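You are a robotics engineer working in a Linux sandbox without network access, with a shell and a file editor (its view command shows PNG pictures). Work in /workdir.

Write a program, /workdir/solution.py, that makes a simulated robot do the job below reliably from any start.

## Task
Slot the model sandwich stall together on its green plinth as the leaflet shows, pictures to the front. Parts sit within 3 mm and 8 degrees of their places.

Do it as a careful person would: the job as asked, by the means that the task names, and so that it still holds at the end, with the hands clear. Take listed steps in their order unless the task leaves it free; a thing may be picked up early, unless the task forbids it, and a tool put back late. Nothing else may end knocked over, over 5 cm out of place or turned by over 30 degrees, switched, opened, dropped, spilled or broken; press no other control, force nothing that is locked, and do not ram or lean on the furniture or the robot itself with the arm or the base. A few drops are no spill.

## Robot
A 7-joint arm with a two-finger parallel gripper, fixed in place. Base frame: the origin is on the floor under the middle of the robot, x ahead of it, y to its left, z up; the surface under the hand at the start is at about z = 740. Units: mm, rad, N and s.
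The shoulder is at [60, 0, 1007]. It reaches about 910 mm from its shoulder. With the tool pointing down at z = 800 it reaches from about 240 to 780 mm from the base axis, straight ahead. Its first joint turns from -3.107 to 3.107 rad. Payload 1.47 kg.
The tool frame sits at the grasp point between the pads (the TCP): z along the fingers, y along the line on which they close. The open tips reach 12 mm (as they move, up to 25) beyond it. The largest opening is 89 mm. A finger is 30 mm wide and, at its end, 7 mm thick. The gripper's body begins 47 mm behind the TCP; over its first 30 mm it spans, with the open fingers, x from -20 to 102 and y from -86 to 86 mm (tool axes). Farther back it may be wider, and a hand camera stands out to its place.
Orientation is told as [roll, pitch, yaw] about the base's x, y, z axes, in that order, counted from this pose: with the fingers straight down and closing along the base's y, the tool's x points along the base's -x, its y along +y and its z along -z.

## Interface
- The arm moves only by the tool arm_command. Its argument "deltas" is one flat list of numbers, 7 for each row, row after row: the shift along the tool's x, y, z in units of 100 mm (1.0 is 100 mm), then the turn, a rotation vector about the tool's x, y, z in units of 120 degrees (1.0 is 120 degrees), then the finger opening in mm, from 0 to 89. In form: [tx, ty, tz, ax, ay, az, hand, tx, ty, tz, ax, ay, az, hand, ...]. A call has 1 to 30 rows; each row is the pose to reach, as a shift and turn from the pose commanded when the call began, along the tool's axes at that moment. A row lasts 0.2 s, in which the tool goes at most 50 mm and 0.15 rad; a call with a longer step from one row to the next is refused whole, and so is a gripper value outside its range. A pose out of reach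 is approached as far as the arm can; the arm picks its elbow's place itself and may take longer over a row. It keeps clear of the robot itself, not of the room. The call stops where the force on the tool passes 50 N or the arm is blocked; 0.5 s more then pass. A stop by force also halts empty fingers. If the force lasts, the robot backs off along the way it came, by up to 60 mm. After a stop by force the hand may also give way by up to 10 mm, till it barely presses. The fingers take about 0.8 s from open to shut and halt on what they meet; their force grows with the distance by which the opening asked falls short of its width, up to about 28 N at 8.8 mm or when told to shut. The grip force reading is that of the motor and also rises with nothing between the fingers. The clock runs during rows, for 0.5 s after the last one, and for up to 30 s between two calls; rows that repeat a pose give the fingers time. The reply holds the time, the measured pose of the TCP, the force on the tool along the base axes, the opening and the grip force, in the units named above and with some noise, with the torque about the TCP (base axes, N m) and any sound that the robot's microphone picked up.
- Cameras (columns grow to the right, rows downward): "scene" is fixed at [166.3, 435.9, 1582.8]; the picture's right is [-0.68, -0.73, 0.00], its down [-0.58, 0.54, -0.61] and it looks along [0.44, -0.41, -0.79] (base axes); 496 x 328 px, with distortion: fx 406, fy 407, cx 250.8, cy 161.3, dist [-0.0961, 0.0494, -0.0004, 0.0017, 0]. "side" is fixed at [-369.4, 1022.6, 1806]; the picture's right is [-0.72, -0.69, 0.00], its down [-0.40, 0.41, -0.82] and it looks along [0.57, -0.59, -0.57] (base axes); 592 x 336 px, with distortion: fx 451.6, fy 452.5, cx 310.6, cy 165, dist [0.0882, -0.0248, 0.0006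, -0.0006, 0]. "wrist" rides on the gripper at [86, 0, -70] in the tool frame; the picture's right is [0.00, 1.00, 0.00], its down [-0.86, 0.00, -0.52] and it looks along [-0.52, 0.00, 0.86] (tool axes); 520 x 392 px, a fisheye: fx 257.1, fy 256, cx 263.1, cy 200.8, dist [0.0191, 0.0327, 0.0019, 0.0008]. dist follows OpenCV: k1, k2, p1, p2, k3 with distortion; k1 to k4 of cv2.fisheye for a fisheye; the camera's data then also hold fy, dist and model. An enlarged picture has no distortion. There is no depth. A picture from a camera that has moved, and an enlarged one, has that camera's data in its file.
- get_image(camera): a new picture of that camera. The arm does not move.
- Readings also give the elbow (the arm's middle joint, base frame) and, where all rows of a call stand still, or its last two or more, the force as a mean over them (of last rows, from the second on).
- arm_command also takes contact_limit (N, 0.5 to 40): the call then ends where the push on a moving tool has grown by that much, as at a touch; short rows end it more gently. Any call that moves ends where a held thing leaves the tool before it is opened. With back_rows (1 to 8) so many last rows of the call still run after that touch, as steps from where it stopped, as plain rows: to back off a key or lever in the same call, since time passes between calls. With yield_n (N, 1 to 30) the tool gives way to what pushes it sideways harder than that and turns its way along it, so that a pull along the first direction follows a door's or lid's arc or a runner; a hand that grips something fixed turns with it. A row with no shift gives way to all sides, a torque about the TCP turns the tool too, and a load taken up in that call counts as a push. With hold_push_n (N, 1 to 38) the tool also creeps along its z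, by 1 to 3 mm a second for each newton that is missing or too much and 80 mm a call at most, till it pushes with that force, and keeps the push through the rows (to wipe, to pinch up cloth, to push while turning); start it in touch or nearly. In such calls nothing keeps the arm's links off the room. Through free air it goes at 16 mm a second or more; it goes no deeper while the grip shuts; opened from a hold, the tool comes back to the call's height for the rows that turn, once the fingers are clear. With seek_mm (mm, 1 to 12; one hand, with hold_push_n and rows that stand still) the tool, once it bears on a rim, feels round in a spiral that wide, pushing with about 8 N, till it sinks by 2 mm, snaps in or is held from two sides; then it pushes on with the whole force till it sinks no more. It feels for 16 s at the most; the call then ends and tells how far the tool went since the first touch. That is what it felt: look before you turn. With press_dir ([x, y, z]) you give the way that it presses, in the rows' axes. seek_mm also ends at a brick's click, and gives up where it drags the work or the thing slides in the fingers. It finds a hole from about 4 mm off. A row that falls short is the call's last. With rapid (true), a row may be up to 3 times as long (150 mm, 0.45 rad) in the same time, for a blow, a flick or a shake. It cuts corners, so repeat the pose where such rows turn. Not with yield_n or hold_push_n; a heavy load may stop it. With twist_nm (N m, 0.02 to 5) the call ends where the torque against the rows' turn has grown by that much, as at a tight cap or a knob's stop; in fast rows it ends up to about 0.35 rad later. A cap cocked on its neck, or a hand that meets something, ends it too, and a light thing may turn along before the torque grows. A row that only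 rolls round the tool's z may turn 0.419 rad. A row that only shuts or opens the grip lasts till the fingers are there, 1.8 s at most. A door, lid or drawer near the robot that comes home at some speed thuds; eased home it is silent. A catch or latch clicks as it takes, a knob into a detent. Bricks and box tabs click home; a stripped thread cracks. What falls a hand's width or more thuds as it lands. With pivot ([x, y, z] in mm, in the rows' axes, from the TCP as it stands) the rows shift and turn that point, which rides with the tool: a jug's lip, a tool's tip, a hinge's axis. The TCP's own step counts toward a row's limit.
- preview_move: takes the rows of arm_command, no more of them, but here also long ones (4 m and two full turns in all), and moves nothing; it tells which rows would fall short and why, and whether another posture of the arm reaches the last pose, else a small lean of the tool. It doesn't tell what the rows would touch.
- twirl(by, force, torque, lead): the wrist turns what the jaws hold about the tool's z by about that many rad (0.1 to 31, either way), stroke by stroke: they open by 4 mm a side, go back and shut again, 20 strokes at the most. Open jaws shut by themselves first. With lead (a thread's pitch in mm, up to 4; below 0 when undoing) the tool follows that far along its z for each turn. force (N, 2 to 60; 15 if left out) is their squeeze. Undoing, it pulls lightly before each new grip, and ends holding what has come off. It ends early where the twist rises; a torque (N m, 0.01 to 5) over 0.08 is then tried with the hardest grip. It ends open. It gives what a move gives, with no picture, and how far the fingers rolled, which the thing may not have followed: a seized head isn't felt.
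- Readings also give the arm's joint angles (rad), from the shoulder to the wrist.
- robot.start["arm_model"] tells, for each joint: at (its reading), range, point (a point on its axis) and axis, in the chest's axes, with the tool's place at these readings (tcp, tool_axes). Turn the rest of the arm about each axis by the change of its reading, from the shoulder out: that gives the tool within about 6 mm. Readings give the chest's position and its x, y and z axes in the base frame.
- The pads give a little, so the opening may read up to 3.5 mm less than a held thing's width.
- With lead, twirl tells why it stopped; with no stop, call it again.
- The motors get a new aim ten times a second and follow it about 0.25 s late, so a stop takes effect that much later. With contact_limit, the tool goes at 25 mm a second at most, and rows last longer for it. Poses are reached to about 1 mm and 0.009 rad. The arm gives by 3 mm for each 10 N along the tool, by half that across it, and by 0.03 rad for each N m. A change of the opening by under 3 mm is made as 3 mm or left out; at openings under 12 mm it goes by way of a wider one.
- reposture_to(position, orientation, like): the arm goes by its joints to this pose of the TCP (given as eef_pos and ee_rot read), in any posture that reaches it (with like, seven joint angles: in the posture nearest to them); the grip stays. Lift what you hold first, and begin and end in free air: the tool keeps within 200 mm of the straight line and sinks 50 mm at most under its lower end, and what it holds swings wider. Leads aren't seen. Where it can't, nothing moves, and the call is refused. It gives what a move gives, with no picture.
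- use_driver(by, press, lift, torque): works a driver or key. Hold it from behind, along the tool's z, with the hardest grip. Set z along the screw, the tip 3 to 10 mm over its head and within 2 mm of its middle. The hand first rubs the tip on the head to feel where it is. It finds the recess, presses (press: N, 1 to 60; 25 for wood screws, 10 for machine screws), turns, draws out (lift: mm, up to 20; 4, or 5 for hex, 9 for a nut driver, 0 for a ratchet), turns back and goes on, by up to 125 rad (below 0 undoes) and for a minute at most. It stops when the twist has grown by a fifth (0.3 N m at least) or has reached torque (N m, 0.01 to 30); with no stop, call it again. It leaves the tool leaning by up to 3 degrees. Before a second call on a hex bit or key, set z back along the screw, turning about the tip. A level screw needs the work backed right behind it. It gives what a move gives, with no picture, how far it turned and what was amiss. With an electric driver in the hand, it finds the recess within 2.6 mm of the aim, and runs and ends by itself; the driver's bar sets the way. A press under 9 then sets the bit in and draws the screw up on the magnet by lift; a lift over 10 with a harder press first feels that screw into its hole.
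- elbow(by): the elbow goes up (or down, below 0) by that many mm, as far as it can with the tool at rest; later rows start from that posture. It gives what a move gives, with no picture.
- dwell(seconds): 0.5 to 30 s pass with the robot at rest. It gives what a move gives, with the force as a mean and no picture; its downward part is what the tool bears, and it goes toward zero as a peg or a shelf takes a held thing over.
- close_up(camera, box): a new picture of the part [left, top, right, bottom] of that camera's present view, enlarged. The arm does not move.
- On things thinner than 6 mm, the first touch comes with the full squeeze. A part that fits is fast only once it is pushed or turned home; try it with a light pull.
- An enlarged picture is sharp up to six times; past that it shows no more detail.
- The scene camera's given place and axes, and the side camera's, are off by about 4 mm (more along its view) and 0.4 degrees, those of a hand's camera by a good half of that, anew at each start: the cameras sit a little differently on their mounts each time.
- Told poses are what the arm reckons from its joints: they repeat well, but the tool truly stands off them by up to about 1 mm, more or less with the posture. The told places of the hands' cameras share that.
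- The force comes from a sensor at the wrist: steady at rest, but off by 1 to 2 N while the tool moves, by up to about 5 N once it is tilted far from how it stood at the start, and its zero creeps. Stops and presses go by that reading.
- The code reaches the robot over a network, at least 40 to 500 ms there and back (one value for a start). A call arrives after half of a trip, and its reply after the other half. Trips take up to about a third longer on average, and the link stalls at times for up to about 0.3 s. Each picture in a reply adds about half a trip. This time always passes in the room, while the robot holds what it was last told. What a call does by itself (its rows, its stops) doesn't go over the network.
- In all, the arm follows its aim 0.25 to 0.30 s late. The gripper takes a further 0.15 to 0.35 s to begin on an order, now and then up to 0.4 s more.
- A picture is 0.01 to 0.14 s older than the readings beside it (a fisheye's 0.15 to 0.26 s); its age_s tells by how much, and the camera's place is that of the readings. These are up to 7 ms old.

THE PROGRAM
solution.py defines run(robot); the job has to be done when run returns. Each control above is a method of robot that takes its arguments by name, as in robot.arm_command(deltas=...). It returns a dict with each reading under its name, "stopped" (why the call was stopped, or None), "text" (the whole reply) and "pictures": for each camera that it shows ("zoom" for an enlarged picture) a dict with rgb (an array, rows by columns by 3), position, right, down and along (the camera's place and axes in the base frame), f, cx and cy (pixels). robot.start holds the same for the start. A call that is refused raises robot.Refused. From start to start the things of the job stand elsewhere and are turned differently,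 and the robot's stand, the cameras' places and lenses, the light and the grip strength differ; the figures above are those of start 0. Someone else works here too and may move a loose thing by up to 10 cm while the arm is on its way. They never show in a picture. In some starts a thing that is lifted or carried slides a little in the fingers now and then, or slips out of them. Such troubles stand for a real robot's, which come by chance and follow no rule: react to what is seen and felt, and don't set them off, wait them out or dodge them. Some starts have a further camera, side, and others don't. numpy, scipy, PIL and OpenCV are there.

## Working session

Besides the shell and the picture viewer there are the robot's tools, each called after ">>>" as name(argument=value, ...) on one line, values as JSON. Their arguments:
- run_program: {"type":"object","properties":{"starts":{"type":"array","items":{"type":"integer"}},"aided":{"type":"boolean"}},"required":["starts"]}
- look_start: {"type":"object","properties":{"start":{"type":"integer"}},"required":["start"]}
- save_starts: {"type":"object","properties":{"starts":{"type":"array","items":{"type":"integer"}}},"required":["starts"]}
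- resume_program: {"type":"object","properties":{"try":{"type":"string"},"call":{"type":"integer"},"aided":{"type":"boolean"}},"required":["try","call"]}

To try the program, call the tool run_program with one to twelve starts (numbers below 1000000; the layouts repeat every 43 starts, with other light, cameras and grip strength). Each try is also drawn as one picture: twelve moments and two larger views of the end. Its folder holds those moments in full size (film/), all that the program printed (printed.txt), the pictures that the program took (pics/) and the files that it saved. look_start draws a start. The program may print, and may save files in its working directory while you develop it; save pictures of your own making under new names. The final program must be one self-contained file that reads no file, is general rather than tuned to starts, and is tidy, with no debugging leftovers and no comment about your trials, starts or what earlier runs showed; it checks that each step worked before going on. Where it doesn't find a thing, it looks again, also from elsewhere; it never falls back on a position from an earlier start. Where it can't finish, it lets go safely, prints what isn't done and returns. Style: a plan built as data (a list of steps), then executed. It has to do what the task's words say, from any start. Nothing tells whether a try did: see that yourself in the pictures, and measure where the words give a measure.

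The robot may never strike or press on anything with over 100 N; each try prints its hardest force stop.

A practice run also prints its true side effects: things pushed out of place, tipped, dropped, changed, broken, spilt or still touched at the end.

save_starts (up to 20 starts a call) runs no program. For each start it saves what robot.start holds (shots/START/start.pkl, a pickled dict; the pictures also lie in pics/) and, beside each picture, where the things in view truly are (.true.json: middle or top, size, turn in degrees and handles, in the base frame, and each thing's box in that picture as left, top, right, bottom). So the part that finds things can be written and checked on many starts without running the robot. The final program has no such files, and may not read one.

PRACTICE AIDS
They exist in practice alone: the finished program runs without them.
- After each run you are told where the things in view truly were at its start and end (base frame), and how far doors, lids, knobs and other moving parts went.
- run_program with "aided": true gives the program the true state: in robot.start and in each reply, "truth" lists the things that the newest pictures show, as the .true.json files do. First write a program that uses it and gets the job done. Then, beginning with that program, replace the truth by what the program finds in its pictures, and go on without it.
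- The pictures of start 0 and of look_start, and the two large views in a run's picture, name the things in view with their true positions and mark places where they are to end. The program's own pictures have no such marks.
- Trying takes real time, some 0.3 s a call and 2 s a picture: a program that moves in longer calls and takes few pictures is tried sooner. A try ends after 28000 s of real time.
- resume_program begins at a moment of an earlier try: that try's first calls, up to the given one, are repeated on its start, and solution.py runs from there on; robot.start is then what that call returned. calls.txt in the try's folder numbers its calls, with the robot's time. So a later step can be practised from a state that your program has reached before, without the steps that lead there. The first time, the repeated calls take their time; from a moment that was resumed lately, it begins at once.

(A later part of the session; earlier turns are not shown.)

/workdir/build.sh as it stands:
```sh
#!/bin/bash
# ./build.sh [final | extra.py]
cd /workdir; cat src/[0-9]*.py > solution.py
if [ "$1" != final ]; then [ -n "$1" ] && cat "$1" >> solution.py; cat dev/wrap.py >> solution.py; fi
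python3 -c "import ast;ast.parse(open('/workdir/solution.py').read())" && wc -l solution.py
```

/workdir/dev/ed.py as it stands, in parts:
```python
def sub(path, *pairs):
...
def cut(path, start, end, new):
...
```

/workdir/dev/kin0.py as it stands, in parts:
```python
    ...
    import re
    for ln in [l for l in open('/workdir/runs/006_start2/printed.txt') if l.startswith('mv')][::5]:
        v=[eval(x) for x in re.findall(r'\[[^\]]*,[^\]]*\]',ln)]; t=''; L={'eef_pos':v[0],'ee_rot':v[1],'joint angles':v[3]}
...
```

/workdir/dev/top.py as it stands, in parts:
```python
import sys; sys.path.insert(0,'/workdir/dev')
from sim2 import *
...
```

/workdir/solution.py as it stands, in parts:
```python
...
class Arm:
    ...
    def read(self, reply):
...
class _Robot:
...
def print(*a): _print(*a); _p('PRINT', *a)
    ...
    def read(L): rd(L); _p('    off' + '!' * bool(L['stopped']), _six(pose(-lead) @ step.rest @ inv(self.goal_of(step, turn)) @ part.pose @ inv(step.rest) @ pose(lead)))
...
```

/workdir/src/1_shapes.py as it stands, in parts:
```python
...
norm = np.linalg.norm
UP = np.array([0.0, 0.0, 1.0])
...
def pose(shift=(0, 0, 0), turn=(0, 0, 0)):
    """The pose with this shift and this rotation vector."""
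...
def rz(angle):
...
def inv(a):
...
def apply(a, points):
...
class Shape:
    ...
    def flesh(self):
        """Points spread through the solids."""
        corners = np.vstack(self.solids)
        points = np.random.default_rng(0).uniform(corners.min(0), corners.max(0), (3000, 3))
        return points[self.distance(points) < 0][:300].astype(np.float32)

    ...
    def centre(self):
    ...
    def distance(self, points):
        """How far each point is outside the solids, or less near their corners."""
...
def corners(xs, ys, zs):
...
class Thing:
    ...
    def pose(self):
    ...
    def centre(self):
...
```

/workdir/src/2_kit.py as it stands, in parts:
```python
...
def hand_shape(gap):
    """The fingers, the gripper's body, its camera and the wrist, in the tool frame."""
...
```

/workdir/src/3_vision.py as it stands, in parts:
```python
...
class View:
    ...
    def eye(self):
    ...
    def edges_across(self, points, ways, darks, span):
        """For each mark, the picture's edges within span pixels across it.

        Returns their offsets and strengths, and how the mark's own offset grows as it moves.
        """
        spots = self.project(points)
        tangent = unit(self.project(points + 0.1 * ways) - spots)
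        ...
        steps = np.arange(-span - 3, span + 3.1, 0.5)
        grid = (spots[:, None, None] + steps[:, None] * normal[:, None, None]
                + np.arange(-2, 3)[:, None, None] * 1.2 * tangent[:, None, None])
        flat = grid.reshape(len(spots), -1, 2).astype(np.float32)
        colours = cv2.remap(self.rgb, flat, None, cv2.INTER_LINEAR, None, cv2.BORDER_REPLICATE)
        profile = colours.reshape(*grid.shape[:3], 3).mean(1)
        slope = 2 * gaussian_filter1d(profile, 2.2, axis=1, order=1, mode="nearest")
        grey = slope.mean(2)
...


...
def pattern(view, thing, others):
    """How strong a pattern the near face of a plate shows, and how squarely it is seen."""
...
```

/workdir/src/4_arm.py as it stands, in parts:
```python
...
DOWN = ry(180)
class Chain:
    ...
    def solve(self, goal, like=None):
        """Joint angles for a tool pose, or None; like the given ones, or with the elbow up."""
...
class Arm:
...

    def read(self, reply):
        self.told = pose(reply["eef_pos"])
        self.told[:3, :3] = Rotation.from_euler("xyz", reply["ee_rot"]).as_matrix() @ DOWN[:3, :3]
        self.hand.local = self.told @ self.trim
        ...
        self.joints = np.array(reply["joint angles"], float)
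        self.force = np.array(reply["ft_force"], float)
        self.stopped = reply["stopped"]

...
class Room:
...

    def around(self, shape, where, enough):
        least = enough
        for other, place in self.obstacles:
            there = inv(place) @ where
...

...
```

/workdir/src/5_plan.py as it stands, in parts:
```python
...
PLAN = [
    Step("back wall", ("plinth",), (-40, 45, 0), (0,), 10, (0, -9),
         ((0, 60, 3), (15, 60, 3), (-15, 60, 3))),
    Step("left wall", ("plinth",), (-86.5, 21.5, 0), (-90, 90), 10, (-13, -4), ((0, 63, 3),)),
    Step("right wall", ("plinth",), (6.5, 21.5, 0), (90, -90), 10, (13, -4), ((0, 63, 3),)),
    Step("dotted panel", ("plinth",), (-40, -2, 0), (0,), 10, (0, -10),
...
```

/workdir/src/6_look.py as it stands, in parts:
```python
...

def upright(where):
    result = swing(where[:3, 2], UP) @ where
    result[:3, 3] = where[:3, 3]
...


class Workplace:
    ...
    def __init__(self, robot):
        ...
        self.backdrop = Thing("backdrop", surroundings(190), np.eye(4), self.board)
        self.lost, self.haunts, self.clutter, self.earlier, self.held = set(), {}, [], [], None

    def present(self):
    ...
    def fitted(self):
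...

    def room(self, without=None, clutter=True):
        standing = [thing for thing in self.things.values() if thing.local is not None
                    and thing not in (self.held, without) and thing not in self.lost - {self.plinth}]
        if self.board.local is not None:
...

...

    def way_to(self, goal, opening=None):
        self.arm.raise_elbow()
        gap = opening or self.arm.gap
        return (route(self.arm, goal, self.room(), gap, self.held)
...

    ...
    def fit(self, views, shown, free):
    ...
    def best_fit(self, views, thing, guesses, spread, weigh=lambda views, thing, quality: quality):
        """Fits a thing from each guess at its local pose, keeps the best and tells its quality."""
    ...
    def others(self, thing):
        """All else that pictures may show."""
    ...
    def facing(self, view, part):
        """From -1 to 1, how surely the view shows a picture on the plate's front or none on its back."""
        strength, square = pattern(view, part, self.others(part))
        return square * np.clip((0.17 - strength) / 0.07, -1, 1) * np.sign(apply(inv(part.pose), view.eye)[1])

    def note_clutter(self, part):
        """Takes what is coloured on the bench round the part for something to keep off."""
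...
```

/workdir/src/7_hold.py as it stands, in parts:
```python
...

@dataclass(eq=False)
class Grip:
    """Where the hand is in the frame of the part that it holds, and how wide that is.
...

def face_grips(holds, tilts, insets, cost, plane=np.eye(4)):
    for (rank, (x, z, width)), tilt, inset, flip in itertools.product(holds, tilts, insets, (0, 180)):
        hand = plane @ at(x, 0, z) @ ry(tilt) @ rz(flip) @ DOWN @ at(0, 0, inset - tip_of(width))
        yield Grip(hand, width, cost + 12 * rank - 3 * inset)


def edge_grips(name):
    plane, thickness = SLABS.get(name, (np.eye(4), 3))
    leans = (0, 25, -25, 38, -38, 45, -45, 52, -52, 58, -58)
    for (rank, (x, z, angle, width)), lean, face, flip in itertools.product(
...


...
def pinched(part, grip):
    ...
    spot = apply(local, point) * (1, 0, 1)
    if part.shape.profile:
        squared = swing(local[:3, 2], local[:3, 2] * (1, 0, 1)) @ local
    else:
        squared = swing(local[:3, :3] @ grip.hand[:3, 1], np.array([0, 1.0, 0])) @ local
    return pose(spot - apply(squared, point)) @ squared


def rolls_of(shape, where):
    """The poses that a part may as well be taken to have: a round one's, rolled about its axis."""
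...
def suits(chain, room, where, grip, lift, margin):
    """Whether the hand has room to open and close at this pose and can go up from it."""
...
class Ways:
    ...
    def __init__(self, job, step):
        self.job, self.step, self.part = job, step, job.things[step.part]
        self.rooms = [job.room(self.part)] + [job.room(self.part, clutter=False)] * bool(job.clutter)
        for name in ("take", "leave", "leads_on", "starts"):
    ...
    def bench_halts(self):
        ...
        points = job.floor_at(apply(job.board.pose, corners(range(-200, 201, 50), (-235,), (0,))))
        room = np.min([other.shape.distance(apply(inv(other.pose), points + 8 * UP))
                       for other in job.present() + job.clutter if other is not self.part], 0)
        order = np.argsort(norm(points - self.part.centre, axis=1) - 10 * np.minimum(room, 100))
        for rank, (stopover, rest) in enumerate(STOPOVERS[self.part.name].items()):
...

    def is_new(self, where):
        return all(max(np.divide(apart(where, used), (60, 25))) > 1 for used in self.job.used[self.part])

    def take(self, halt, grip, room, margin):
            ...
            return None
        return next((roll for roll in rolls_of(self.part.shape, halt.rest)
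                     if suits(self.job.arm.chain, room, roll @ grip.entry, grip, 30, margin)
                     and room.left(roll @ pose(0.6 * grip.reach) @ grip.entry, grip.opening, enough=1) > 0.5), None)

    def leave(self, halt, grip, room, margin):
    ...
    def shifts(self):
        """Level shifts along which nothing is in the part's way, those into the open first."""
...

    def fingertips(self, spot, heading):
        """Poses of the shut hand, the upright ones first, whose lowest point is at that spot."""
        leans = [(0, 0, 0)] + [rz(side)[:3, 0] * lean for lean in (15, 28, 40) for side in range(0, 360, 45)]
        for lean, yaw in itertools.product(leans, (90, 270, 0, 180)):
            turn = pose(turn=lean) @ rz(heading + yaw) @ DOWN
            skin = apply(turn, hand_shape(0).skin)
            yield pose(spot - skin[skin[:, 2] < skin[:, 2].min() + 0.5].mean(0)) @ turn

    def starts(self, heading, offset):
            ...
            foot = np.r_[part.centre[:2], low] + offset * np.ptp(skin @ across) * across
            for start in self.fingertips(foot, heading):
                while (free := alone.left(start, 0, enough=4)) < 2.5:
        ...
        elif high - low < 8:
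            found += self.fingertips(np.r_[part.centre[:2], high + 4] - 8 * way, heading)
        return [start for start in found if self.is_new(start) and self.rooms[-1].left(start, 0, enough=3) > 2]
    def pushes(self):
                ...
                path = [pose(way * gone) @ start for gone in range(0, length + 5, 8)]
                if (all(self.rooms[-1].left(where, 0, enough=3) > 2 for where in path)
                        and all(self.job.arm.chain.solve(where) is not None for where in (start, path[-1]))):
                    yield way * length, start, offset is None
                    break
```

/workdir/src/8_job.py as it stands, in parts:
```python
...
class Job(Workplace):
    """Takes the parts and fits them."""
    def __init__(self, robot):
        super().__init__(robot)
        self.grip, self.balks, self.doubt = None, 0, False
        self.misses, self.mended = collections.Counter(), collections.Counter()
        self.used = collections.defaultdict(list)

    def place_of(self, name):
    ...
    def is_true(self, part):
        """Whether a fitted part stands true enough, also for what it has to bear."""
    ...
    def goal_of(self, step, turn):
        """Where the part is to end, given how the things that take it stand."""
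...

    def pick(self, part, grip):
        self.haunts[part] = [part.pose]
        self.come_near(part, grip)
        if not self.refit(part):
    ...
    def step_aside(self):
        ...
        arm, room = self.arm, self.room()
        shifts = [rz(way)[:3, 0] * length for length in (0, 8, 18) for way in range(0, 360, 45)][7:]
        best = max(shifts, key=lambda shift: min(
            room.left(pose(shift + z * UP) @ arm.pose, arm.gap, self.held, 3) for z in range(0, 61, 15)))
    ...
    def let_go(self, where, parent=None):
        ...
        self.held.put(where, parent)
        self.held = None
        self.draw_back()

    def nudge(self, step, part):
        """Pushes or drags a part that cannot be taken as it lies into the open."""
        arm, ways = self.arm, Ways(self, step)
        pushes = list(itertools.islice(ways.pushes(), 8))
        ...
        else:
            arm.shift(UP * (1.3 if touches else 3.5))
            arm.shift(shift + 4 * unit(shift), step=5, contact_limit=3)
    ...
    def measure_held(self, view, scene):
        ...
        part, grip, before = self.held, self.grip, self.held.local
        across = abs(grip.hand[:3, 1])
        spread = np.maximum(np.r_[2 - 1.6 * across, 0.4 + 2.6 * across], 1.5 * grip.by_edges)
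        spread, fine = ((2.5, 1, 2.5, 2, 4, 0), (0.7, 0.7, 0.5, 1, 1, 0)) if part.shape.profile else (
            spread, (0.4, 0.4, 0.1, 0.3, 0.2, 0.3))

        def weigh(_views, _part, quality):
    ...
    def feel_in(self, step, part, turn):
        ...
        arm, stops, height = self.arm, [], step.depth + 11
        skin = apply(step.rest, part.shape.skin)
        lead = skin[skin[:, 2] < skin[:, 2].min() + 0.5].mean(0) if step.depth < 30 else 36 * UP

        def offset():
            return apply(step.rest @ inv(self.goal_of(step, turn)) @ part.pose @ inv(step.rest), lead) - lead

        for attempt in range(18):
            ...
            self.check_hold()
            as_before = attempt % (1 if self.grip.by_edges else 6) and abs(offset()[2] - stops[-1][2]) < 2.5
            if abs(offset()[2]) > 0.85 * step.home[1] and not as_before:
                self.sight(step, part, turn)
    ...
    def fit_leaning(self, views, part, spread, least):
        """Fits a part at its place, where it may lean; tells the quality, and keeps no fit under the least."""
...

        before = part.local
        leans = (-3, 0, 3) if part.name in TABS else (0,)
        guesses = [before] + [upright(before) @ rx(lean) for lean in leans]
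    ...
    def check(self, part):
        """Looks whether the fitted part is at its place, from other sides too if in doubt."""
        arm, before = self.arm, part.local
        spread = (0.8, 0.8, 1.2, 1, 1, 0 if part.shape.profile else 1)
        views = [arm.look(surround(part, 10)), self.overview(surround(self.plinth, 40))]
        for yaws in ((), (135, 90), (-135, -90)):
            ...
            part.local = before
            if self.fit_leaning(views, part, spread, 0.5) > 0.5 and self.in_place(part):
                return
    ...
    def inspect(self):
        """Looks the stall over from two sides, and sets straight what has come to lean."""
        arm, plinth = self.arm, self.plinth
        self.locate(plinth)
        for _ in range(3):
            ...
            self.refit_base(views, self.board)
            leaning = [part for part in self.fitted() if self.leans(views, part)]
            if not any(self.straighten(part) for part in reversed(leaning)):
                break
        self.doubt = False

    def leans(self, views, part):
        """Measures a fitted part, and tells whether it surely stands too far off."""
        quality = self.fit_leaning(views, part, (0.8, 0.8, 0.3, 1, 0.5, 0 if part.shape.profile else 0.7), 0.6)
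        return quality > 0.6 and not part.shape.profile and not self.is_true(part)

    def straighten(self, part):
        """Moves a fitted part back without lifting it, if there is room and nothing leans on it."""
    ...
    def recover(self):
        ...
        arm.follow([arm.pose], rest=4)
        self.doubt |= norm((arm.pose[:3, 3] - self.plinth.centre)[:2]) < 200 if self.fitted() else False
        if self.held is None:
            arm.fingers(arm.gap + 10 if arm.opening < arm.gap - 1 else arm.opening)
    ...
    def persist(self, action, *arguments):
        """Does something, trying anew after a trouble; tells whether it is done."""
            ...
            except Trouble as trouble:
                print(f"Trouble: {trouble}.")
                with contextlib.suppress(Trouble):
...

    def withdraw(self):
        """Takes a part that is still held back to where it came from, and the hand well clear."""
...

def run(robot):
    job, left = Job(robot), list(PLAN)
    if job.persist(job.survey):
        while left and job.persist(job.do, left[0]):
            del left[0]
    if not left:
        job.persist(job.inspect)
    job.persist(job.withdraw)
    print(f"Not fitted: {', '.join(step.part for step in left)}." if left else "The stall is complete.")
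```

```bash
cd /workdir; sed -i 's/arm.shift(UP \* (1.3 if touches else 3.5))/arm.shift(UP * (0.4 if touches else 3.3))/' src/8_job.py; grep "PATTERN dotted\|<< find" runs/045_start172/trace.txt | cut -c1-90 | sed 's/  */ /g' | tail -14; sed -n 1,149p src/1_shapes.py; sed -n 1,50p src/4_arm.py; sed -n 293,420p src/3_vision.py
```

```text
[7 23] << find (array([549.61, 115.29, 762.21]), 0, []) cpu 5.2
[34 76] << find (array([ 376.13, -251.11, 769.95]), 144, []) cpu 9.3
[83 219] << find (array([516.95, 269.16, 770.98]), 90, []) cpu 40.9
[123 336] << find (array([682.03, 303.74, 773.14]), 103, []) cpu 4.1
[148 412] << find (array([681.67, 327.19, 772.08]), 103, []) cpu 4.4
[213 551] << find (array([ 684.51, -124.6 , 790.5 ]), 0, []) cpu 3.8
[251 650] PATTERN dotted panel 65 [0.33 0.22]
[251 650] PATTERN dotted panel 66 [0.08 0.25]
[251 650] PATTERN dotted panel 67 [0.32 0.2 ]
[251 650] << find (array([542.94, 155.13, 794.69]), 15, []) cpu 14.0
[333 897] << find (array([419.6 , 150.74, 746.57]), 9, []) cpu 40.4
[447 1168] << find (array([358.8 , -89.68, 755.14]), 68, []) cpu 6.4
"""Slots the model sandwich stall together on its plinth, in the leaflet's order.

Every thing has a model of edges and convex solids. The edges are fitted to enlarged
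pictures to tell where it is; the solids tell what hides it and where the hand has room.
Lengths are in mm and angles in degrees. Poses are 4 x 4 matrices.
"""
import collections
import contextlib
import functools
import itertools
from dataclasses import dataclass, field

import cv2
import numpy as np
from scipy.ndimage import gaussian_filter, gaussian_filter1d, maximum_filter
from scipy.spatial import ConvexHull
from scipy.spatial.transform import Rotation

norm = np.linalg.norm
UP = np.array([0.0, 0.0, 1.0])


class Trouble(Exception):
    """A step did not work as it should."""


class Hopeless(Trouble):
    """A trouble that another attempt would not mend."""


# ---------------------------------------------------------------- poses

def pose(shift=(0, 0, 0), turn=(0, 0, 0)):
    """The pose with this shift and this rotation vector."""
    result = np.eye(4)
    result[:3, :3] = cv2.Rodrigues(np.radians(np.asarray(turn, float)))[0]
    result[:3, 3] = shift
    return result


def at(x, y, z):
    return pose((x, y, z))


def rx(angle):
    return pose(turn=(angle, 0, 0))


def ry(angle):
    return pose(turn=(0, angle, 0))


def rz(angle):
    return pose(turn=(0, 0, angle))


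def about(point, turn):
    return pose(point) @ turn @ pose(-point)


def frame(origin, *axes):
    result = pose(origin)
    result[:3, :3] = Rotation.from_matrix(np.column_stack(axes)).as_matrix()
    return result


def inv(a):
    result = np.eye(4)
    result[:3, :3] = a[:3, :3].T
    result[:3, 3] = -a[:3, 3] @ a[:3, :3]
    return result


def apply(a, points):
    return np.asarray(points, float) @ a[:3, :3].T + a[:3, 3]


def turn_of(a):
    return Rotation.from_matrix(a[:3, :3]).as_rotvec(degrees=True)


def apart(a, b):
    """The distance and the angle between two poses."""
    return norm(a[:3, 3] - b[:3, 3]), norm(turn_of(inv(a) @ b))


def between(a, b, share):
    step = inv(a) @ b
    return a @ pose(step[:3, 3] * share, turn_of(step) * share)


def unit(v):
    return v / np.maximum(norm(v, axis=-1, keepdims=True), 1e-9)


def angle_between(u, v):
    return np.degrees(np.arccos(np.clip(unit(u) @ unit(v), -1, 1)))


def swing(u, v):
    """The least rotation that takes direction u to direction v."""
    return pose(turn=unit(np.cross(u, v)) * angle_between(u, v))


# ---------------------------------------------------------------- shapes

def along(a, b, spacing, least=2):
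    """Points spread evenly between a and b."""
    count = max(least, int(norm(b - a) / spacing))
    return a + np.outer((np.arange(count) + 0.5) / count, b - a)


class Shape:
    """Convex solids, each given by its corners, and the edges that show in pictures.

    An edge is (start, end, dark), where dark points to its darker side or is zero.
    A turned shape also has a profile of (radius, z), which gives its outline in each view.
    """

    def __init__(self, solids=(), edges=(), profile=()):
        self.solids = [np.array(corners, float) for corners in solids]
        self.edges, self.profile = list(edges), profile

    def __add__(self, other):
        return Shape(self.solids + other.solids, self.edges + other.edges, self.profile)

    def hulls(self):
        return [ConvexHull(corners) for corners in self.solids]

    def planes(self):
        """The faces of all solids, and the index at which each solid's faces begin."""
        faces = [np.unique(hull.equations.round(5), axis=0) for hull in self.hulls]
        return np.vstack(faces), np.cumsum([0] + [len(f) for f in faces[:-1]])

    def skin(self):
        """Points along the creases of the solids."""
        points = list(self.solids)
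        for hull in self.hulls:
            for i, k in itertools.product(range(len(hull.simplices)), range(3)):
                j = hull.neighbors[i, k]
                a, b = hull.points[np.delete(hull.simplices[i], k)]
                creased = hull.equations[i, :3] @ hull.equations[j, :3] < 0.999
                if i < j and creased and norm(b - a) > 6:
                    points.append(along(a, b, max(4.5, norm(b - a) / 14), 1))
        return np.vstack(points)



# ---------------------------------------------------------------- the arm

DOWN = ry(180)


class Chain:
    """The arm's joints, as its model tells them."""

    def __init__(self, start):
        model = start["arm_model"]
        chest = frame(start["chest position"], *start["chest axes"])
        self.zero = np.array(model["at"])
        self.points = apply(chest, model["point"])
        self.axes = unit(np.array(model["axis"]) @ chest[:3, :3].T)
        self.tool = chest @ frame(model["tcp"], *model["tool_axes"])
        self.low, self.high = (np.array(model["range"]) + (0.15, -0.15)).T
        self.low[3] = 0.6

    def forward(self, joints):
        """The tool's pose, and a point on each joint's axis with that axis."""
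        where, points, axes = np.eye(4), [], []
        for point, axis, angle in zip(self.points, self.axes, np.degrees(joints - self.zero)):
            points.append(apply(where, point))
            axes.append(where[:3, :3] @ axis)
            joint = pose(turn=axis * angle)
            joint[:3, 3] = point - joint[:3, :3] @ point
            where = where @ joint
        return where @ self.tool, np.array(points), np.array(axes)

    def solve(self, goal, like=None):
        """Joint angles for a tool pose, or None; like the given ones, or with the elbow up."""
        heading = np.arctan2(*(goal[1::-1, 3] - self.points[0, 1::-1]))
        level = swing(goal[:3, 2], -UP) @ goal
        roll = (heading - np.arctan2(level[1, 0], level[0, 0]) + np.pi) % (2 * np.pi) - np.pi
        joints = np.array([heading, 0.4, 0, 1.5, 0, 1.2, roll]) if like is None else like
        low, high = np.minimum(self.low, joints - 0.1), np.maximum(self.high, joints + 0.1)
        if like is None:
            low, high = self.low, self.high
        for _ in range(30):
            joints = np.clip(joints, low, high)
            tool, points, axes = self.forward(joints)
            miss = np.r_[goal[:3, 3] - tool[:3, 3], 300 * np.radians(turn_of(goal @ inv(tool)))]
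            if norm(miss) < 0.2:
                return joints
            slopes = np.vstack([np.cross(axes, tool[:3, 3] - points).T, 300 * axes.T])
            slopes[:, 2] = 0
            step = np.linalg.solve(slopes.T @ slopes + 30 * np.eye(7), slopes.T @ miss)
            joints = joints + step * min(1.0, 0.5 / abs(step).max())
def search(view, shape, rests, places, gap, most):
    """Scores and poses, that gap apart, for a shape in one of the rests at one of the places."""
    camera, alike = view.where(view.camera), view.alike
    places = places[view.inside(view.project(places), 3)]
    if not len(places):
        return []
    scale = view.lens["f"] / np.median(norm(places - view.eye, axis=1))
    maps = edge_maps(view, max(1, round(scale * max(1.5, shape.radius / 25))))

    def lookup(points):
        found = np.rint(pixels(view.lens, points)).astype(int)
        return np.clip(found, 0, view.size - 1).T[::-1]

    seen = apply(inv(camera), places).astype(np.float32)
    promise = cv2.blur(alike, (int(2 * scale * shape.radius) | 1,) * 2)[tuple(lookup(seen))]
    keep = promise > 0.1 * min(0.3, promise.max())
    places, seen = places[keep], seen[keep]
    cells = np.unique(np.floor(places[:, :2] / 120), axis=0, return_inverse=True)[1].ravel()
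    found = []
    for cell, rest in itertools.product(np.unique(cells), rests):
        here = np.flatnonzero(cells == cell)
        middle, turn = places[here].mean(0), (rest[:3, :3].T @ camera[:3, :3]).astype(np.float32)
        origins = seen[here, None] + (rest[:3, 3] @ camera[:3, :3]).astype(np.float32)
        body = alike[tuple(lookup(origins + shape.flesh[:40] @ turn))].mean(0)
        good = np.argsort(-body)[:400]
        eye = apply(inv(rest), view.eye - middle)
        marks = shape.marks(eye)
        marks = marks[::max(1, len(marks) // 160)]
        marks = marks[shape.entry(eye, marks[:, :3], -0.15) == 1]
        points = middle + apply(rest, marks[:, :3])
        ways = view.project(points + marks[:, 3:6] @ rest[:3, :3].T) - view.project(points)
        bins = np.rint(np.arctan2(ways[:, 1], ways[:, 0]) * 8 / np.pi).astype(int) % 8
        rows, columns = lookup(origins[good] + marks[:, :3].astype(np.float32) @ turn)
        score = np.average(maps[bins[:, None], rows, columns], 0, norm(ways, axis=1)) * body[good]
        found += [(score[k], pose(places[here[good[k]]]) @ rest) for k in np.argsort(-score)[:2]]
    return distinct(shape, found, gap, most)


def distinct(shape, found, gap, most):
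    """The best of the scores and poses, each that gap from the better ones."""
    best = []
    for score, where in sorted(found, key=lambda item: -item[0]):
        if len(best) < most and all(mismatch(shape, where, other) > gap for _, other in best):
            best.append((score, where))
    return best


def carve(views, places, things):
    """For places in space, how much all views show a new thing there, and an edge of it."""
    body, rim = np.ones((2, len(places)), np.float32)
    for view in views:
        scale = view.lens["f"] / norm(places.mean(0) - view.eye)
        edges = np.clip(edge_maps(view, max(1, round(0.8 * scale))).max(0), 0, 1)
        body *= view.sample(maximum_filter(view.alike, round(2 * scale)), places) ** (2 / len(views))
        rim *= view.sample(edges + 0.05, places) ** (1 / len(views))
    for some, thing in itertools.product(np.array_split(np.flatnonzero(body > 0.03), 20), things):
        inside = thing.shape.distance(apply(inv(thing.pose), places[some])) < -1.5
        body[some[inside]] = 0
    return body, rim * np.sqrt(body)


def tumble(views, shape, point, height, things):
    """Scores and poses, in any attitude over the point, that fill what looks like the shape."""
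    random, reach = np.random.default_rng(0), round(shape.radius / 2 + 17)
    steps, low = np.arange(2 * reach), point - (2 * reach, 2 * reach, 20)
    levels = np.arange(max(reach, height // 2 + 8) + 20)
    places = low + 2 * np.stack(np.meshgrid(steps, steps, levels, indexing="ij"), -1)
    volumes = [v.reshape(places.shape[:3]) for v in carve(views, places.reshape(-1, 3), things)]
    marks = shape.fixed_marks[:, :3]
    probes = [(p - shape.centre).astype(np.float32)
              for p in (shape.flesh[:40], marks[random.permutation(len(marks))[:80]])]

    def score(centres, turns, slack):
        turns, total = turns.as_matrix().astype(np.float32), np.ones(len(centres))
        starts = (centres - low + 3).astype(np.float32)
        for volume, points in zip(volumes, probes):
            volume = gaussian_filter(maximum_filter(volume, 2 * slack + 1), 0.5 + slack / 2)
            volume = np.pad(volume, 1)
            for some in np.array_split(np.arange(len(centres)), len(centres) // 3000):
                cells = (starts[some, None] + points @ turns[some].transpose(0, 2, 1)) / 2
                cells = np.ravel_multi_index(cells.astype(int).T, volume.shape, mode="clip")
                total[some] *= volume.ravel()[cells].mean(0)
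        return total

    weights = gaussian_filter(volumes[1] ** 2, shape.radius / 8).ravel().astype(float) + 1e-12
    centres = places.reshape(-1, 3)[random.choice(len(weights), 60000, p=weights / weights.sum())]
    turns = Rotation.from_quat(random.normal(size=(60000, 4)))
    best = np.argsort(-score(centres, turns, 2))[:300]
    for scatter in np.geomspace(7, 0.7, 12):
        steps = (scatter * random.normal(size=(300, 30, 6)) * np.linspace(0, 1, 30)[:, None]).reshape(-1, 6)
        best = np.repeat(best, 30)
        centres = centres[best] + steps[:, :3]
        turns = Rotation.from_rotvec(steps[:, 3:] * 1.3 / shape.radius) * turns[best]
        scores = score(centres, turns, int(scatter / 2.5))
        best = scores.reshape(300, 30).argmax(1) + 30 * np.arange(300)
    found = [(scores[k], pose(centres[k], turns[k].as_rotvec(degrees=True)) @ pose(-shape.centre))
             for k in best]
    return distinct(shape, found, 8, 10)


def mismatch(shape, a, b):
    """How far apart the ends of a shape are in two poses, whichever way it faces."""
    x = 0 if shape.profile else shape.radius
    points = shape.centre + corners((-x, x), (0,), (-shape.radius, shape.radius)) * 0.7
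    return min(norm(apply(a, points) - apply(b @ rz(turn), points), axis=1).max() for turn in (0, 180))


def lying(shape, rests, step):
    """The shape in those rests, turned all round, on z = 0 with its centre over the origin."""
    result = []
    for tilt, spin in rests:
        turned_so = rx(tilt) @ ry(spin)
        x, y, _ = apply(turned_so, shape.centre)
        rest = at(-x, -y, -apply(turned_so, shape.skin)[:, 2].min()) @ turned_so
        alike = shape.profile and abs(rest[2, 2]) > 0.99
        result += [rz(turn) @ rest for turn in range(0, 1 if alike else 360, step)]
    return result


def grid(centre, reach, step):
    steps = np.arange(-reach, reach + 0.1, step)
    return centre + corners(steps, steps, (0,))
```

```bash
cd /workdir; ./build.sh final; awk 'length>108{print FILENAME":"FNR": "length": "$0}' src/*.py; python3 - <<'E'
import ast,re,collections
s=open('/workdir/solution.py').read(); t=ast.parse(s)
defs=[n.name for n in ast.walk(t) if isinstance(n,(ast.FunctionDef,ast.ClassDef))]+[x.id for n in t.body if isinstance(n,ast.Assign) for x in n.targets if isinstance(x,ast.Name)]
attrs={n.attr for n in ast.walk(t) if isinstance(n,ast.Attribute) and isinstance(n.ctx,ast.Store)}
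loads=collections.Counter([n.id for n in ast.walk(t) if isinstance(n,ast.Name) and isinstance(n.ctx,ast.Load)]+[n.attr for n in ast.walk(t) if isinstance(n,ast.Attribute) and isinstance(n.ctx,ast.Load)])
print('unused',[d for d in set(defs)|attrs if not loads[d] and not d.startswith('__')])
for f in ast.walk(t):
    if isinstance(f,ast.FunctionDef):
        st={n.id for n in ast.walk(f) if isinstance(n,ast.Name) and isinstance(n.ctx,ast.Store)}|{a.arg for a in f.args.args}
        ld={n.id for n in ast.walk(f) if isinstance(n,ast.Name) and isinstance(n.ctx,ast.Load)}
        u={x for x in st-ld if not x.startswith('_') and x!='self'}
        if u: print(f.name,u)
print('no doc',[f.name for f in ast.walk(t) if isinstance(f,(ast.FunctionDef,ast.ClassDef)) and not ast.get_docstring(f) and f.end_lineno-f.lineno>6])
E
```

```text
2238 solution.py
src/6_look.py:217: 112:         """The spots at which the thing may be: where it was taken from or brought to, then ever farther off."""
src/6_look.py:253: 114:         """Looks at a spot from several sides; returns the quality and the pose of the best fit, and the views."""
src/6_look.py:287: 113:         """The quality of a fit, less if it is poor in one view, shows nothing new or sinks into other things."""
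src/6_look.py:299: 111:             sunk = np.any([other.shape.distance(apply(inv(other.pose), points)) < -0.3 for other in others], 0)
src/6_look.py:325: 110:         return square * np.clip((0.17 - strength) / 0.07, -1, 1) * np.sign(apply(inv(part.pose), view.eye)[1])
src/7_hold.py:201: 116:                      and room.left(roll @ pose(0.6 * grip.reach) @ grip.entry, grip.opening, enough=1) > 0.5), None)
src/7_hold.py:206: 109:         return suits(self.job.arm.chain, room, halt.where @ pose(grip.reach) @ grip.hand, grip, lift, margin)
src/7_hold.py:264: 109:         leans = [(0, 0, 0)] + [rz(side)[:3, 0] * lean for lean in (15, 28, 40) for side in range(0, 360, 45)]
src/7_hold.py:287: 111:         return [start for start in found if self.is_new(start) and self.rooms[-1].left(start, 0, enough=3) > 2]
src/7_hold.py:290: 109:         """The shifts that shut fingers can give the part, where they begin, and whether they press on it."""
src/7_hold.py:291: 109:         for offset, (heading, length) in itertools.product((0, None, 0.2, -0.2, 0.35, -0.35), self.shifts()):
src/7_hold.py:296: 109:                         and all(self.job.arm.chain.solve(where) is not None for where in (start, path[-1]))):
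src/8_job.py:78: 110:         """The poses, with the part not yet between the fingers, from which the hand may go straight to it."""
src/8_job.py:195: 110:         """Brings the held part to a pose, by the stall's side rather than over it; tells whether it could."""
src/8_job.py:205: 110:         """Brings the held part over a spot on the bench, if there is a way, and lowers it till it touches."""
src/8_job.py:264: 111:             self.best_fit([view, scene], part, [part.local] + [move @ before for move in moves], spread, weigh)
src/8_job.py:275: 109:             return apply(step.rest @ inv(self.goal_of(step, turn)) @ part.pose @ inv(step.rest), lead) - lead
src/8_job.py:306: 111:         """Fits a part at its place, where it may lean; tells the quality, and keeps no fit under the least."""
src/8_job.py:353: 111:         quality = self.fit_leaning(views, part, (0.8, 0.8, 0.3, 1, 0.5, 0 if part.shape.profile else 0.7), 0.6)
unused ['run', 'force']
no doc ['edge_grips', 'run', 'score', '__init__', '__init__', 'read', 'around', '__init__', 'pick']
```

```bash
cd /workdir; python3 - <<'E'
import glob,re,collections
for d in sorted(glob.glob('runs/04[45]_*')):
    try: L=open(d+'/trace.txt').read().split('>> inspect')[-1].split('<< inspect')[0]
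    except: continue
    q={}
    for m in re.finditer(r'fit#\d+ v\[(\d+)[^\]]*\] q=([\d.]+) ([a-z ]+):',L): q.setdefault(m[3],{}).setdefault(m[1],[]).append(float(m[2]))
    if len(q)>12: print(d[-12:],' '.join(f"{n.split()[0][:4]}:{max(list(v.values())[-1]):.2f}" for n,v in q.items() if max(list(v.values())[-1])<0.8))
E
```

```text
044_start136 dott:0.00 coun:0.00
044_start148 back:0.75 dott:0.00 coun:0.00
044_start155 dott:0.00 coun:0.00 dark:0.76 tabl:0.58
044_start157 back:0.70 dott:0.00 coun:0.00
044_start165 back:0.76 dott:0.00 coun:0.00
044_start166 back:0.72 dott:0.00 coun:0.00
045_start138 back:0.64 dott:0.00 coun:0.00
045_start141 left:0.72 dott:0.00 coun:0.00 sign:0.78
045_start151 back:0.66 dott:0.00 coun:0.00
045_start158 back:0.69 left:0.73 righ:0.61 dott:0.00 coun:0.00 tabl:0.78
045_start167 back:0.70 dott:0.00 coun:0.00
045_start171 dott:0.00 coun:0.00 tabl:0.67
045_start172 left:0.72 righ:0.76 dott:0.00 coun:0.00 tabl:0.77
045_start175 dott:0.00 coun:0.00
045_start177 back:0.75 dott:0.00 coun:0.00
045_start180 back:0.72 dott:0.00 coun:0.00 tabl:0.76
045_start196 back:0.66 dott:0.00 coun:0.00
```

```bash
cd /workdir; grep -l Traceback runs/04*/trace.txt runs/03[5-9]*/trace.txt 2>/dev/null; cat > /tmp/e4.py <<'E'
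import sys; sys.path.insert(0,'/workdir/dev')
from ed import *
sub('src/4_arm.py',
('''        self.force = np.array(reply["ft_force"], float)
''',''),
('''    def read(self, reply):
''','''    def read(self, reply):
        """Takes in the readings; the trim is what the last picture told of the hand's pose beyond them."""
'''),
('''    def around(self, shape, where, enough):
''','''    def around(self, shape, where, enough):
        """The least distance from a shape at that pose to a thing, or enough if it is more."""
'''),
('''        joints = np.array([heading, 0.4, 0, 1.5, 0, 1.2, roll]) if like is None else like
        low, high = np.minimum(self.low, joints - 0.1), np.maximum(self.high, joints + 0.1)
        if like is None:
            low, high = self.low, self.high
''','''        joints, low, high = np.array([heading, 0.4, 0, 1.5, 0, 1.2, roll]), self.low, self.high
        if like is not None:
            joints, low, high = like, np.minimum(low, like - 0.1), np.maximum(high, like + 0.1)
'''))
sub('src/3_vision.py',
('''        grid = (spots[:, None, None] + steps[:, None] * normal[:, None, None]
                + np.arange(-2, 3)[:, None, None] * 1.2 * tangent[:, None, None])
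        flat = grid.reshape(len(spots), -1, 2).astype(np.float32)''','''        probes = (spots[:, None, None] + steps[:, None] * normal[:, None, None]
                  + np.arange(-2, 3)[:, None, None] * 1.2 * tangent[:, None, None])
        flat = probes.reshape(len(spots), -1, 2).astype(np.float32)'''),
('colours.reshape(*grid.shape[:3], 3)','colours.reshape(*probes.shape[:3], 3)'),
('''def grid(centre, reach, step):
''','''def grid(centre, reach, step):
    """A level square of points round the centre."""
'''))
sub('src/1_shapes.py',
('''        self.solids = [np.array(corners, float) for corners in solids]''','''        self.solids = [np.array(solid, float) for solid in solids]'''),
('''        return [ConvexHull(corners) for corners in self.solids]''','''        return [ConvexHull(solid) for solid in self.solids]'''),
('''        corners = np.vstack(self.solids)
        points = np.random.default_rng(0).uniform(corners.min(0), corners.max(0), (3000, 3))''',
'''        points = np.vstack(self.solids)
        points = np.random.default_rng(0).uniform(points.min(0), points.max(0), (3000, 3))'''),
('''        corners = np.vstack(self.solids)
        return (corners.min(0) + corners.max(0)) / 2''','''        points = np.vstack(self.solids)
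        return (points.min(0) + points.max(0)) / 2'''))
sub('src/6_look.py',
('''"""The spots at which the thing may be: where it was taken from or brought to, then ever farther off."""''',
 '''"""Spots at which the thing may be: where it was taken from or brought to, then farther off."""'''),
('''"""Looks at a spot from several sides; returns the quality and the pose of the best fit, and the views."""''',
 '''"""Looks at a spot from several sides; returns the best fit's quality and pose, and the views."""'''),
('''"""The quality of a fit, less if it is poor in one view, shows nothing new or sinks into other things."""''',
 '''"""A fit's quality, less if it is poor in one view, shows nothing new or sinks into others."""'''),
('''            sunk = np.any([other.shape.distance(apply(inv(other.pose), points)) < -0.3 for other in others], 0)
''','''            sunk = distance_to(others, points) < -0.3
'''),
('''        strength, square = pattern(view, part, self.others(part))
        return square * np.clip((0.17 - strength) / 0.07, -1, 1) * np.sign(apply(inv(part.pose), view.eye)[1])
''','''        strength, square = pattern(view, part, self.others(part))
        from_behind = np.sign(apply(inv(part.pose), view.eye)[1])
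        return from_behind * square * np.clip((0.17 - strength) / 0.07, -1, 1)
'''),
('''def upright(where):
''','''def distance_to(things, points):
    """How far each point is from the nearest of the things."""
    return np.min([thing.shape.distance(apply(inv(thing.pose), points)) for thing in things], 0)


def upright(where):
'''),
('''    def room(self, without=None, clutter=True):
''','''    def room(self, without=None, clutter=True):
        """The room among all that is not held, with or without the clutter on the bench."""
'''),
('''    def way_to(self, goal, opening=None):
''','''    def way_to(self, goal, opening=None):
        """Rows to the goal, if there are any: clear of the clutter too, where that can be."""
'''))
sub('src/7_hold.py',
('''        room = np.min([other.shape.distance(apply(inv(other.pose), points + 8 * UP))
                       for other in job.present() + job.clutter if other is not self.part], 0)
''','''        others = [other for other in job.present() + job.clutter if other is not self.part]
        room = distance_to(others, points + 8 * UP)
'''),
('''        return next((roll for roll in rolls_of(self.part.shape, halt.rest)
                     if suits(self.job.arm.chain, room, roll @ grip.entry, grip, 30, margin)
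                     and room.left(roll @ pose(0.6 * grip.reach) @ grip.entry, grip.opening, enough=1) > 0.5), None)
''','''        deep = pose(0.6 * grip.reach) @ grip.entry
        for roll in rolls_of(self.part.shape, halt.rest):
            if (suits(self.chain, room, roll @ grip.entry, grip, 30, margin)
                    and room.left(roll @ deep, grip.opening, enough=1) > 0.5):
                return roll
        return None
'''),
('''        return suits(self.job.arm.chain, room, halt.where''','''        return suits(self.chain, room, halt.where'''),
('''        self.job, self.step, self.part = job, step, job.things[step.part]
''','''        self.job, self.step, self.part, self.chain = job, step, job.things[step.part], job.arm.chain
'''),
('''        leans = [(0, 0, 0)] + [rz(side)[:3, 0] * lean for lean in (15, 28, 40) for side in range(0, 360, 45)]
        for lean, yaw in itertools.product(leans, (90, 270, 0, 180)):''',
'''        for lean, yaw in itertools.product(star(15, 28, 40), (90, 270, 0, 180)):'''),
('''    def fingertips(self, spot, heading):
        """Poses of the shut hand, the upright ones first, whose lowest point is at that spot."""
        for lean, yaw in itertools.product(star(15, 28, 40), (90, 270, 0, 180)):
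            turn = pose(turn=lean) @ rz(heading + yaw) @ DOWN
            skin = apply(turn, hand_shape(0).skin)
            yield pose(spot - skin[skin[:, 2] < skin[:, 2].min() + 0.5].mean(0)) @ turn

''',''),
('''@dataclass(eq=False)
class Halt:''','''def star(*lengths):
    """The null vector, then level ones of each length in eight directions."""
    return [np.zeros(3)] + [rz(way)[:3, 0] * length for length in lengths for way in range(0, 360, 45)]


def lowest(points):
    """The middle of the lowest of the points."""
    return points[points[:, 2] < points[:, 2].min() + 0.5].mean(0)


def fingertips(spot, heading):
    """Poses of the shut hand, the upright ones first, whose lowest point is at that spot."""
    for lean, yaw in itertools.product(star(15, 28, 40), (90, 270, 0, 180)):
        turn = pose(turn=lean) @ rz(heading + yaw) @ DOWN
        yield pose(spot - lowest(apply(turn, hand_shape(0).skin))) @ turn


@dataclass(eq=False)
class Halt:'''),
('for start in self.fingertips(foot','for start in fingertips(foot'),
('found += self.fingertips(','found += fingertips('),
('''        return [start for start in found if self.is_new(start) and self.rooms[-1].left(start, 0, enough=3) > 2]
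''','''        return [start for start in found if self.is_new(start) and self.is_clear(start)]

    def is_clear(self, where):
        return self.rooms[-1].left(where, 0, enough=3) > 2
'''),
('''        """The shifts that shut fingers can give the part, where they begin, and whether they press on it."""
        for offset, (heading, length) in itertools.product((0, None, 0.2, -0.2, 0.35, -0.35), self.shifts()):
''','''        """The shifts that shut fingers can give the part, their start, and whether they press on it."""
        offsets = (0, None, 0.2, -0.2, 0.35, -0.35)
        for offset, (heading, length) in itertools.product(offsets, self.shifts()):
'''),
('''                if (all(self.rooms[-1].left(where, 0, enough=3) > 2 for where in path)
                        and all(self.job.arm.chain.solve(where) is not None for where in (start, path[-1]))):
''','''                if (all(self.is_clear(where) for where in path)
                        and all(self.chain.solve(where) is not None for where in (start, path[-1]))):
'''),
('''def face_grips(holds, tilts, insets, cost, plane=np.eye(4)):
''','''def face_grips(holds, tilts, insets, cost, plane=np.eye(4)):
    """Grips that close along the plane's y at the ranked holds, with the tips that far past them."""
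'''),
('''def edge_grips(name):
''','''def edge_grips(name):
    """Grips by the edges of a part that lies flat, on either face."""
'''),
('''    def is_new(self, where):
''','''    def is_new(self, where):
        """Whether the part has not been left, nor the fingers set to it, near that pose before."""
'''))
sub('src/8_job.py',
('''"""The poses, with the part not yet between the fingers, from which the hand may go straight to it."""''',
 '''"""Poses, with the part not yet between the fingers, from which the hand goes straight to it."""'''),
('''"""Brings the held part to a pose, by the stall's side rather than over it; tells whether it could."""''',
 '''"""Brings the held part to a pose, round the stall rather than over it; tells whether it could."""'''),
('''"""Brings the held part over a spot on the bench, if there is a way, and lowers it till it touches."""''',
 '''"""Brings the held part over a spot on the bench, if there is a way, and sets it down."""'''),
('''"""Fits a part at its place, where it may lean; tells the quality, and keeps no fit under the least."""''',
 '''"""Measures a part at its place, where it may lean; tells the quality, and keeps no poor fit."""'''),
('''        shifts = [rz(way)[:3, 0] * length for length in (0, 8, 18) for way in range(0, 360, 45)][7:]
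        best = max(shifts, key''','''        best = max(star(8, 18), key'''),
('''    def pick(self, part, grip):
''','''    def pick(self, part, grip):
        """Goes to the part, looks whether it is still there, grips it and lifts it."""
'''),
('''        across = abs(grip.hand[:3, 1])
        spread = np.maximum(np.r_[2 - 1.6 * across, 0.4 + 2.6 * across], 1.5 * grip.by_edges)
        spread, fine = ((2.5, 1, 2.5, 2, 4, 0), (0.7, 0.7, 0.5, 1, 1, 0)) if part.shape.profile else (
            spread, (0.4, 0.4, 0.1, 0.3, 0.2, 0.3))
''','''        if part.shape.profile:
            spread, fine = (2.5, 1, 2.5, 2, 4, 0), (0.7, 0.7, 0.5, 1, 1, 0)
        else:
            across = abs(grip.hand[:3, 1])
            spread = np.maximum(np.r_[2 - 1.6 * across, 0.4 + 2.6 * across], 1.5 * grip.by_edges)
            fine = (0.4, 0.4, 0.1, 0.3, 0.2, 0.3)
'''),
('''            self.best_fit([view, scene], part, [part.local] + [move @ before for move in moves], spread, weigh)
''','''            guesses = [part.local] + [move @ before for move in moves]
            self.best_fit([view, scene], part, guesses, spread, weigh)
'''),
('''        skin = apply(step.rest, part.shape.skin)
        lead = skin[skin[:, 2] < skin[:, 2].min() + 0.5].mean(0) if step.depth < 30 else 36 * UP

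        def offset():
            return apply(step.rest @ inv(self.goal_of(step, turn)) @ part.pose @ inv(step.rest), lead) - lead
''','''        lead = lowest(apply(step.rest, part.shape.skin)) if step.depth < 30 else 36 * UP
        look_every = 1 if self.grip.by_edges else 6

        def offset():
            """How far the end that goes in first is from where it is to be."""
            move = step.rest @ inv(self.goal_of(step, turn)) @ part.pose @ inv(step.rest)
            return apply(move, lead) - lead
'''),
('''            as_before = attempt % (1 if self.grip.by_edges else 6) and abs(offset()[2] - stops[-1][2]) < 2.5
''','''            as_before = attempt % look_every > 0 and abs(offset()[2] - stops[-1][2]) < 2.5
'''),
('''        self.doubt |= norm((arm.pose[:3, 3] - self.plinth.centre)[:2]) < 200 if self.fitted() else False
''','''        if self.fitted() and norm((arm.pose[:3, 3] - self.plinth.centre)[:2]) < 200:
            self.doubt = True
'''),
('''        self.grip, self.balks, self.doubt = None, 0, False
        self.misses, self.mended = collections.Counter(), collections.Counter()
        self.used = collections.defaultdict(list)
''','''        self.grip = None
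        self.balks = 0                              # how often the part would not go in with this grip
        self.doubt = False                          # whether something may have touched the stall
        self.misses = collections.Counter()         # for a part and a width, the grips that failed
        self.mended = collections.Counter()         # for a part's name, the attempts to straighten it
        self.used = collections.defaultdict(list)   # for a part, where it has been left or pushed from
'''),
('''        """Looks the stall over from two sides, and sets straight what has come to lean."""
        arm, plinth = self.arm, self.plinth
''','''        """Looks the stall over from two sides and sets straight what leans; returns what matched badly."""
        arm, plinth = self.arm, self.plinth
'''),
('''            leaning = [part for part in self.fitted() if self.leans(views, part)]
            if not any(self.straighten(part) for part in reversed(leaning)):
                break
        self.doubt = False

    def leans(self, views, part):
        """Measures a fitted part, and tells whether it surely stands too far off."""
        quality = self.fit_leaning(views, part, (0.8, 0.8, 0.3, 1, 0.5, 0 if part.shape.profile else 0.7), 0.6)
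        return quality > 0.6 and not part.shape.profile and not self.is_true(part)
''','''            qualities = {part: self.fit_leaning(views, part, (0.8, 0.8, 0.3, 1, 0.5, 0.7), 0.6)
                         for part in self.fitted()}
            leaning = [part for part, quality in qualities.items()
                       if quality > 0.6 and not part.shape.profile and not self.is_true(part)]
            if not any(self.straighten(part) for part in reversed(leaning)):
                break
        self.doubt = False
        return [part for part, quality in qualities.items() if 0 < quality < 0.45]

    def review(self):
        """Inspects the finished stall, and checks anew each part that seems not to be at its place."""
        for part in self.inspect():
            self.check(part)
'''),
('''        before = part.local
        leans = (-3, 0, 3)''','''        before, spread = part.local, (*spread[:5], 0 if part.shape.profile else spread[5])
        leans = (-3, 0, 3)'''),
('''        spread = (0.8, 0.8, 1.2, 1, 1, 0 if part.shape.profile else 1)
''',''),
('self.fit_leaning(views, part, spread, 0.5)','self.fit_leaning(views, part, (0.8, 0.8, 1.2, 1, 1, 1), 0.5)'),
('''    def withdraw(self):''','''    def steps_left(self):
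        return [step for step in PLAN if self.things[step.part] not in self.fitted()]

    def assemble(self):
        """Does the plan's steps in their order, and once more those whose part has come off since."""
        for _ in range(2):
            steps = self.steps_left()
            if not steps or not all(self.persist(self.do, step) for step in steps):
                return
            self.persist(self.review)

    def withdraw(self):'''))
cut('src/8_job.py','def run(robot):',None,'''def run(robot):
    job = Job(robot)
    if job.persist(job.survey):
        job.assemble()
    job.persist(job.withdraw)
    left = ", ".join(step.part for step in job.steps_left())
    print(f"Not fitted: {left}." if left else "The stall is complete.")
''')
sub('src/6_look.py',
('''        self.lost, self.haunts, self.clutter, self.earlier, self.held = set(), {}, [], [], None
''','''        self.held = None
        self.lost = set()       # the things that have to be found anew
        self.haunts = {}        # for a part, the poses that it was last taken from and brought to
        self.clutter = []       # other things on the bench, to keep off
        self.earlier = []       # views from before the work, which show what is new in later ones
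'''))
E
python3 /tmp/e4.py && ./build.sh && awk 'length>108{print FILENAME":"FNR": "length": "$0}' src/*.py
```

```text
runs/040_start47/trace.txt
runs/036_start10/trace.txt
2411 solution.py
```

```bash
cd /workdir; for d in 040_start47 036_start10; do grep -A30 Traceback runs/$d/trace.txt | grep "Error" | tail -1; done; cat > dev/judge.py <<'E'
# python3 dev/judge.py RUNPREFIX : troubles, time and calls per try
import glob,sys,re
for d in sorted(glob.glob(f'/workdir/runs/{sys.argv[1]}_*')):
    L=[l.strip() for l in open(d+'/printed.txt')]
    print(d.split('/')[-1], ' | '.join(l.replace('Trouble: ','')[:70] for l in L))
E
```

```text
FileNotFoundError: [Errno 2] No such file or directory: '/workdir/runs/033_start10/film/log.pkl'
```

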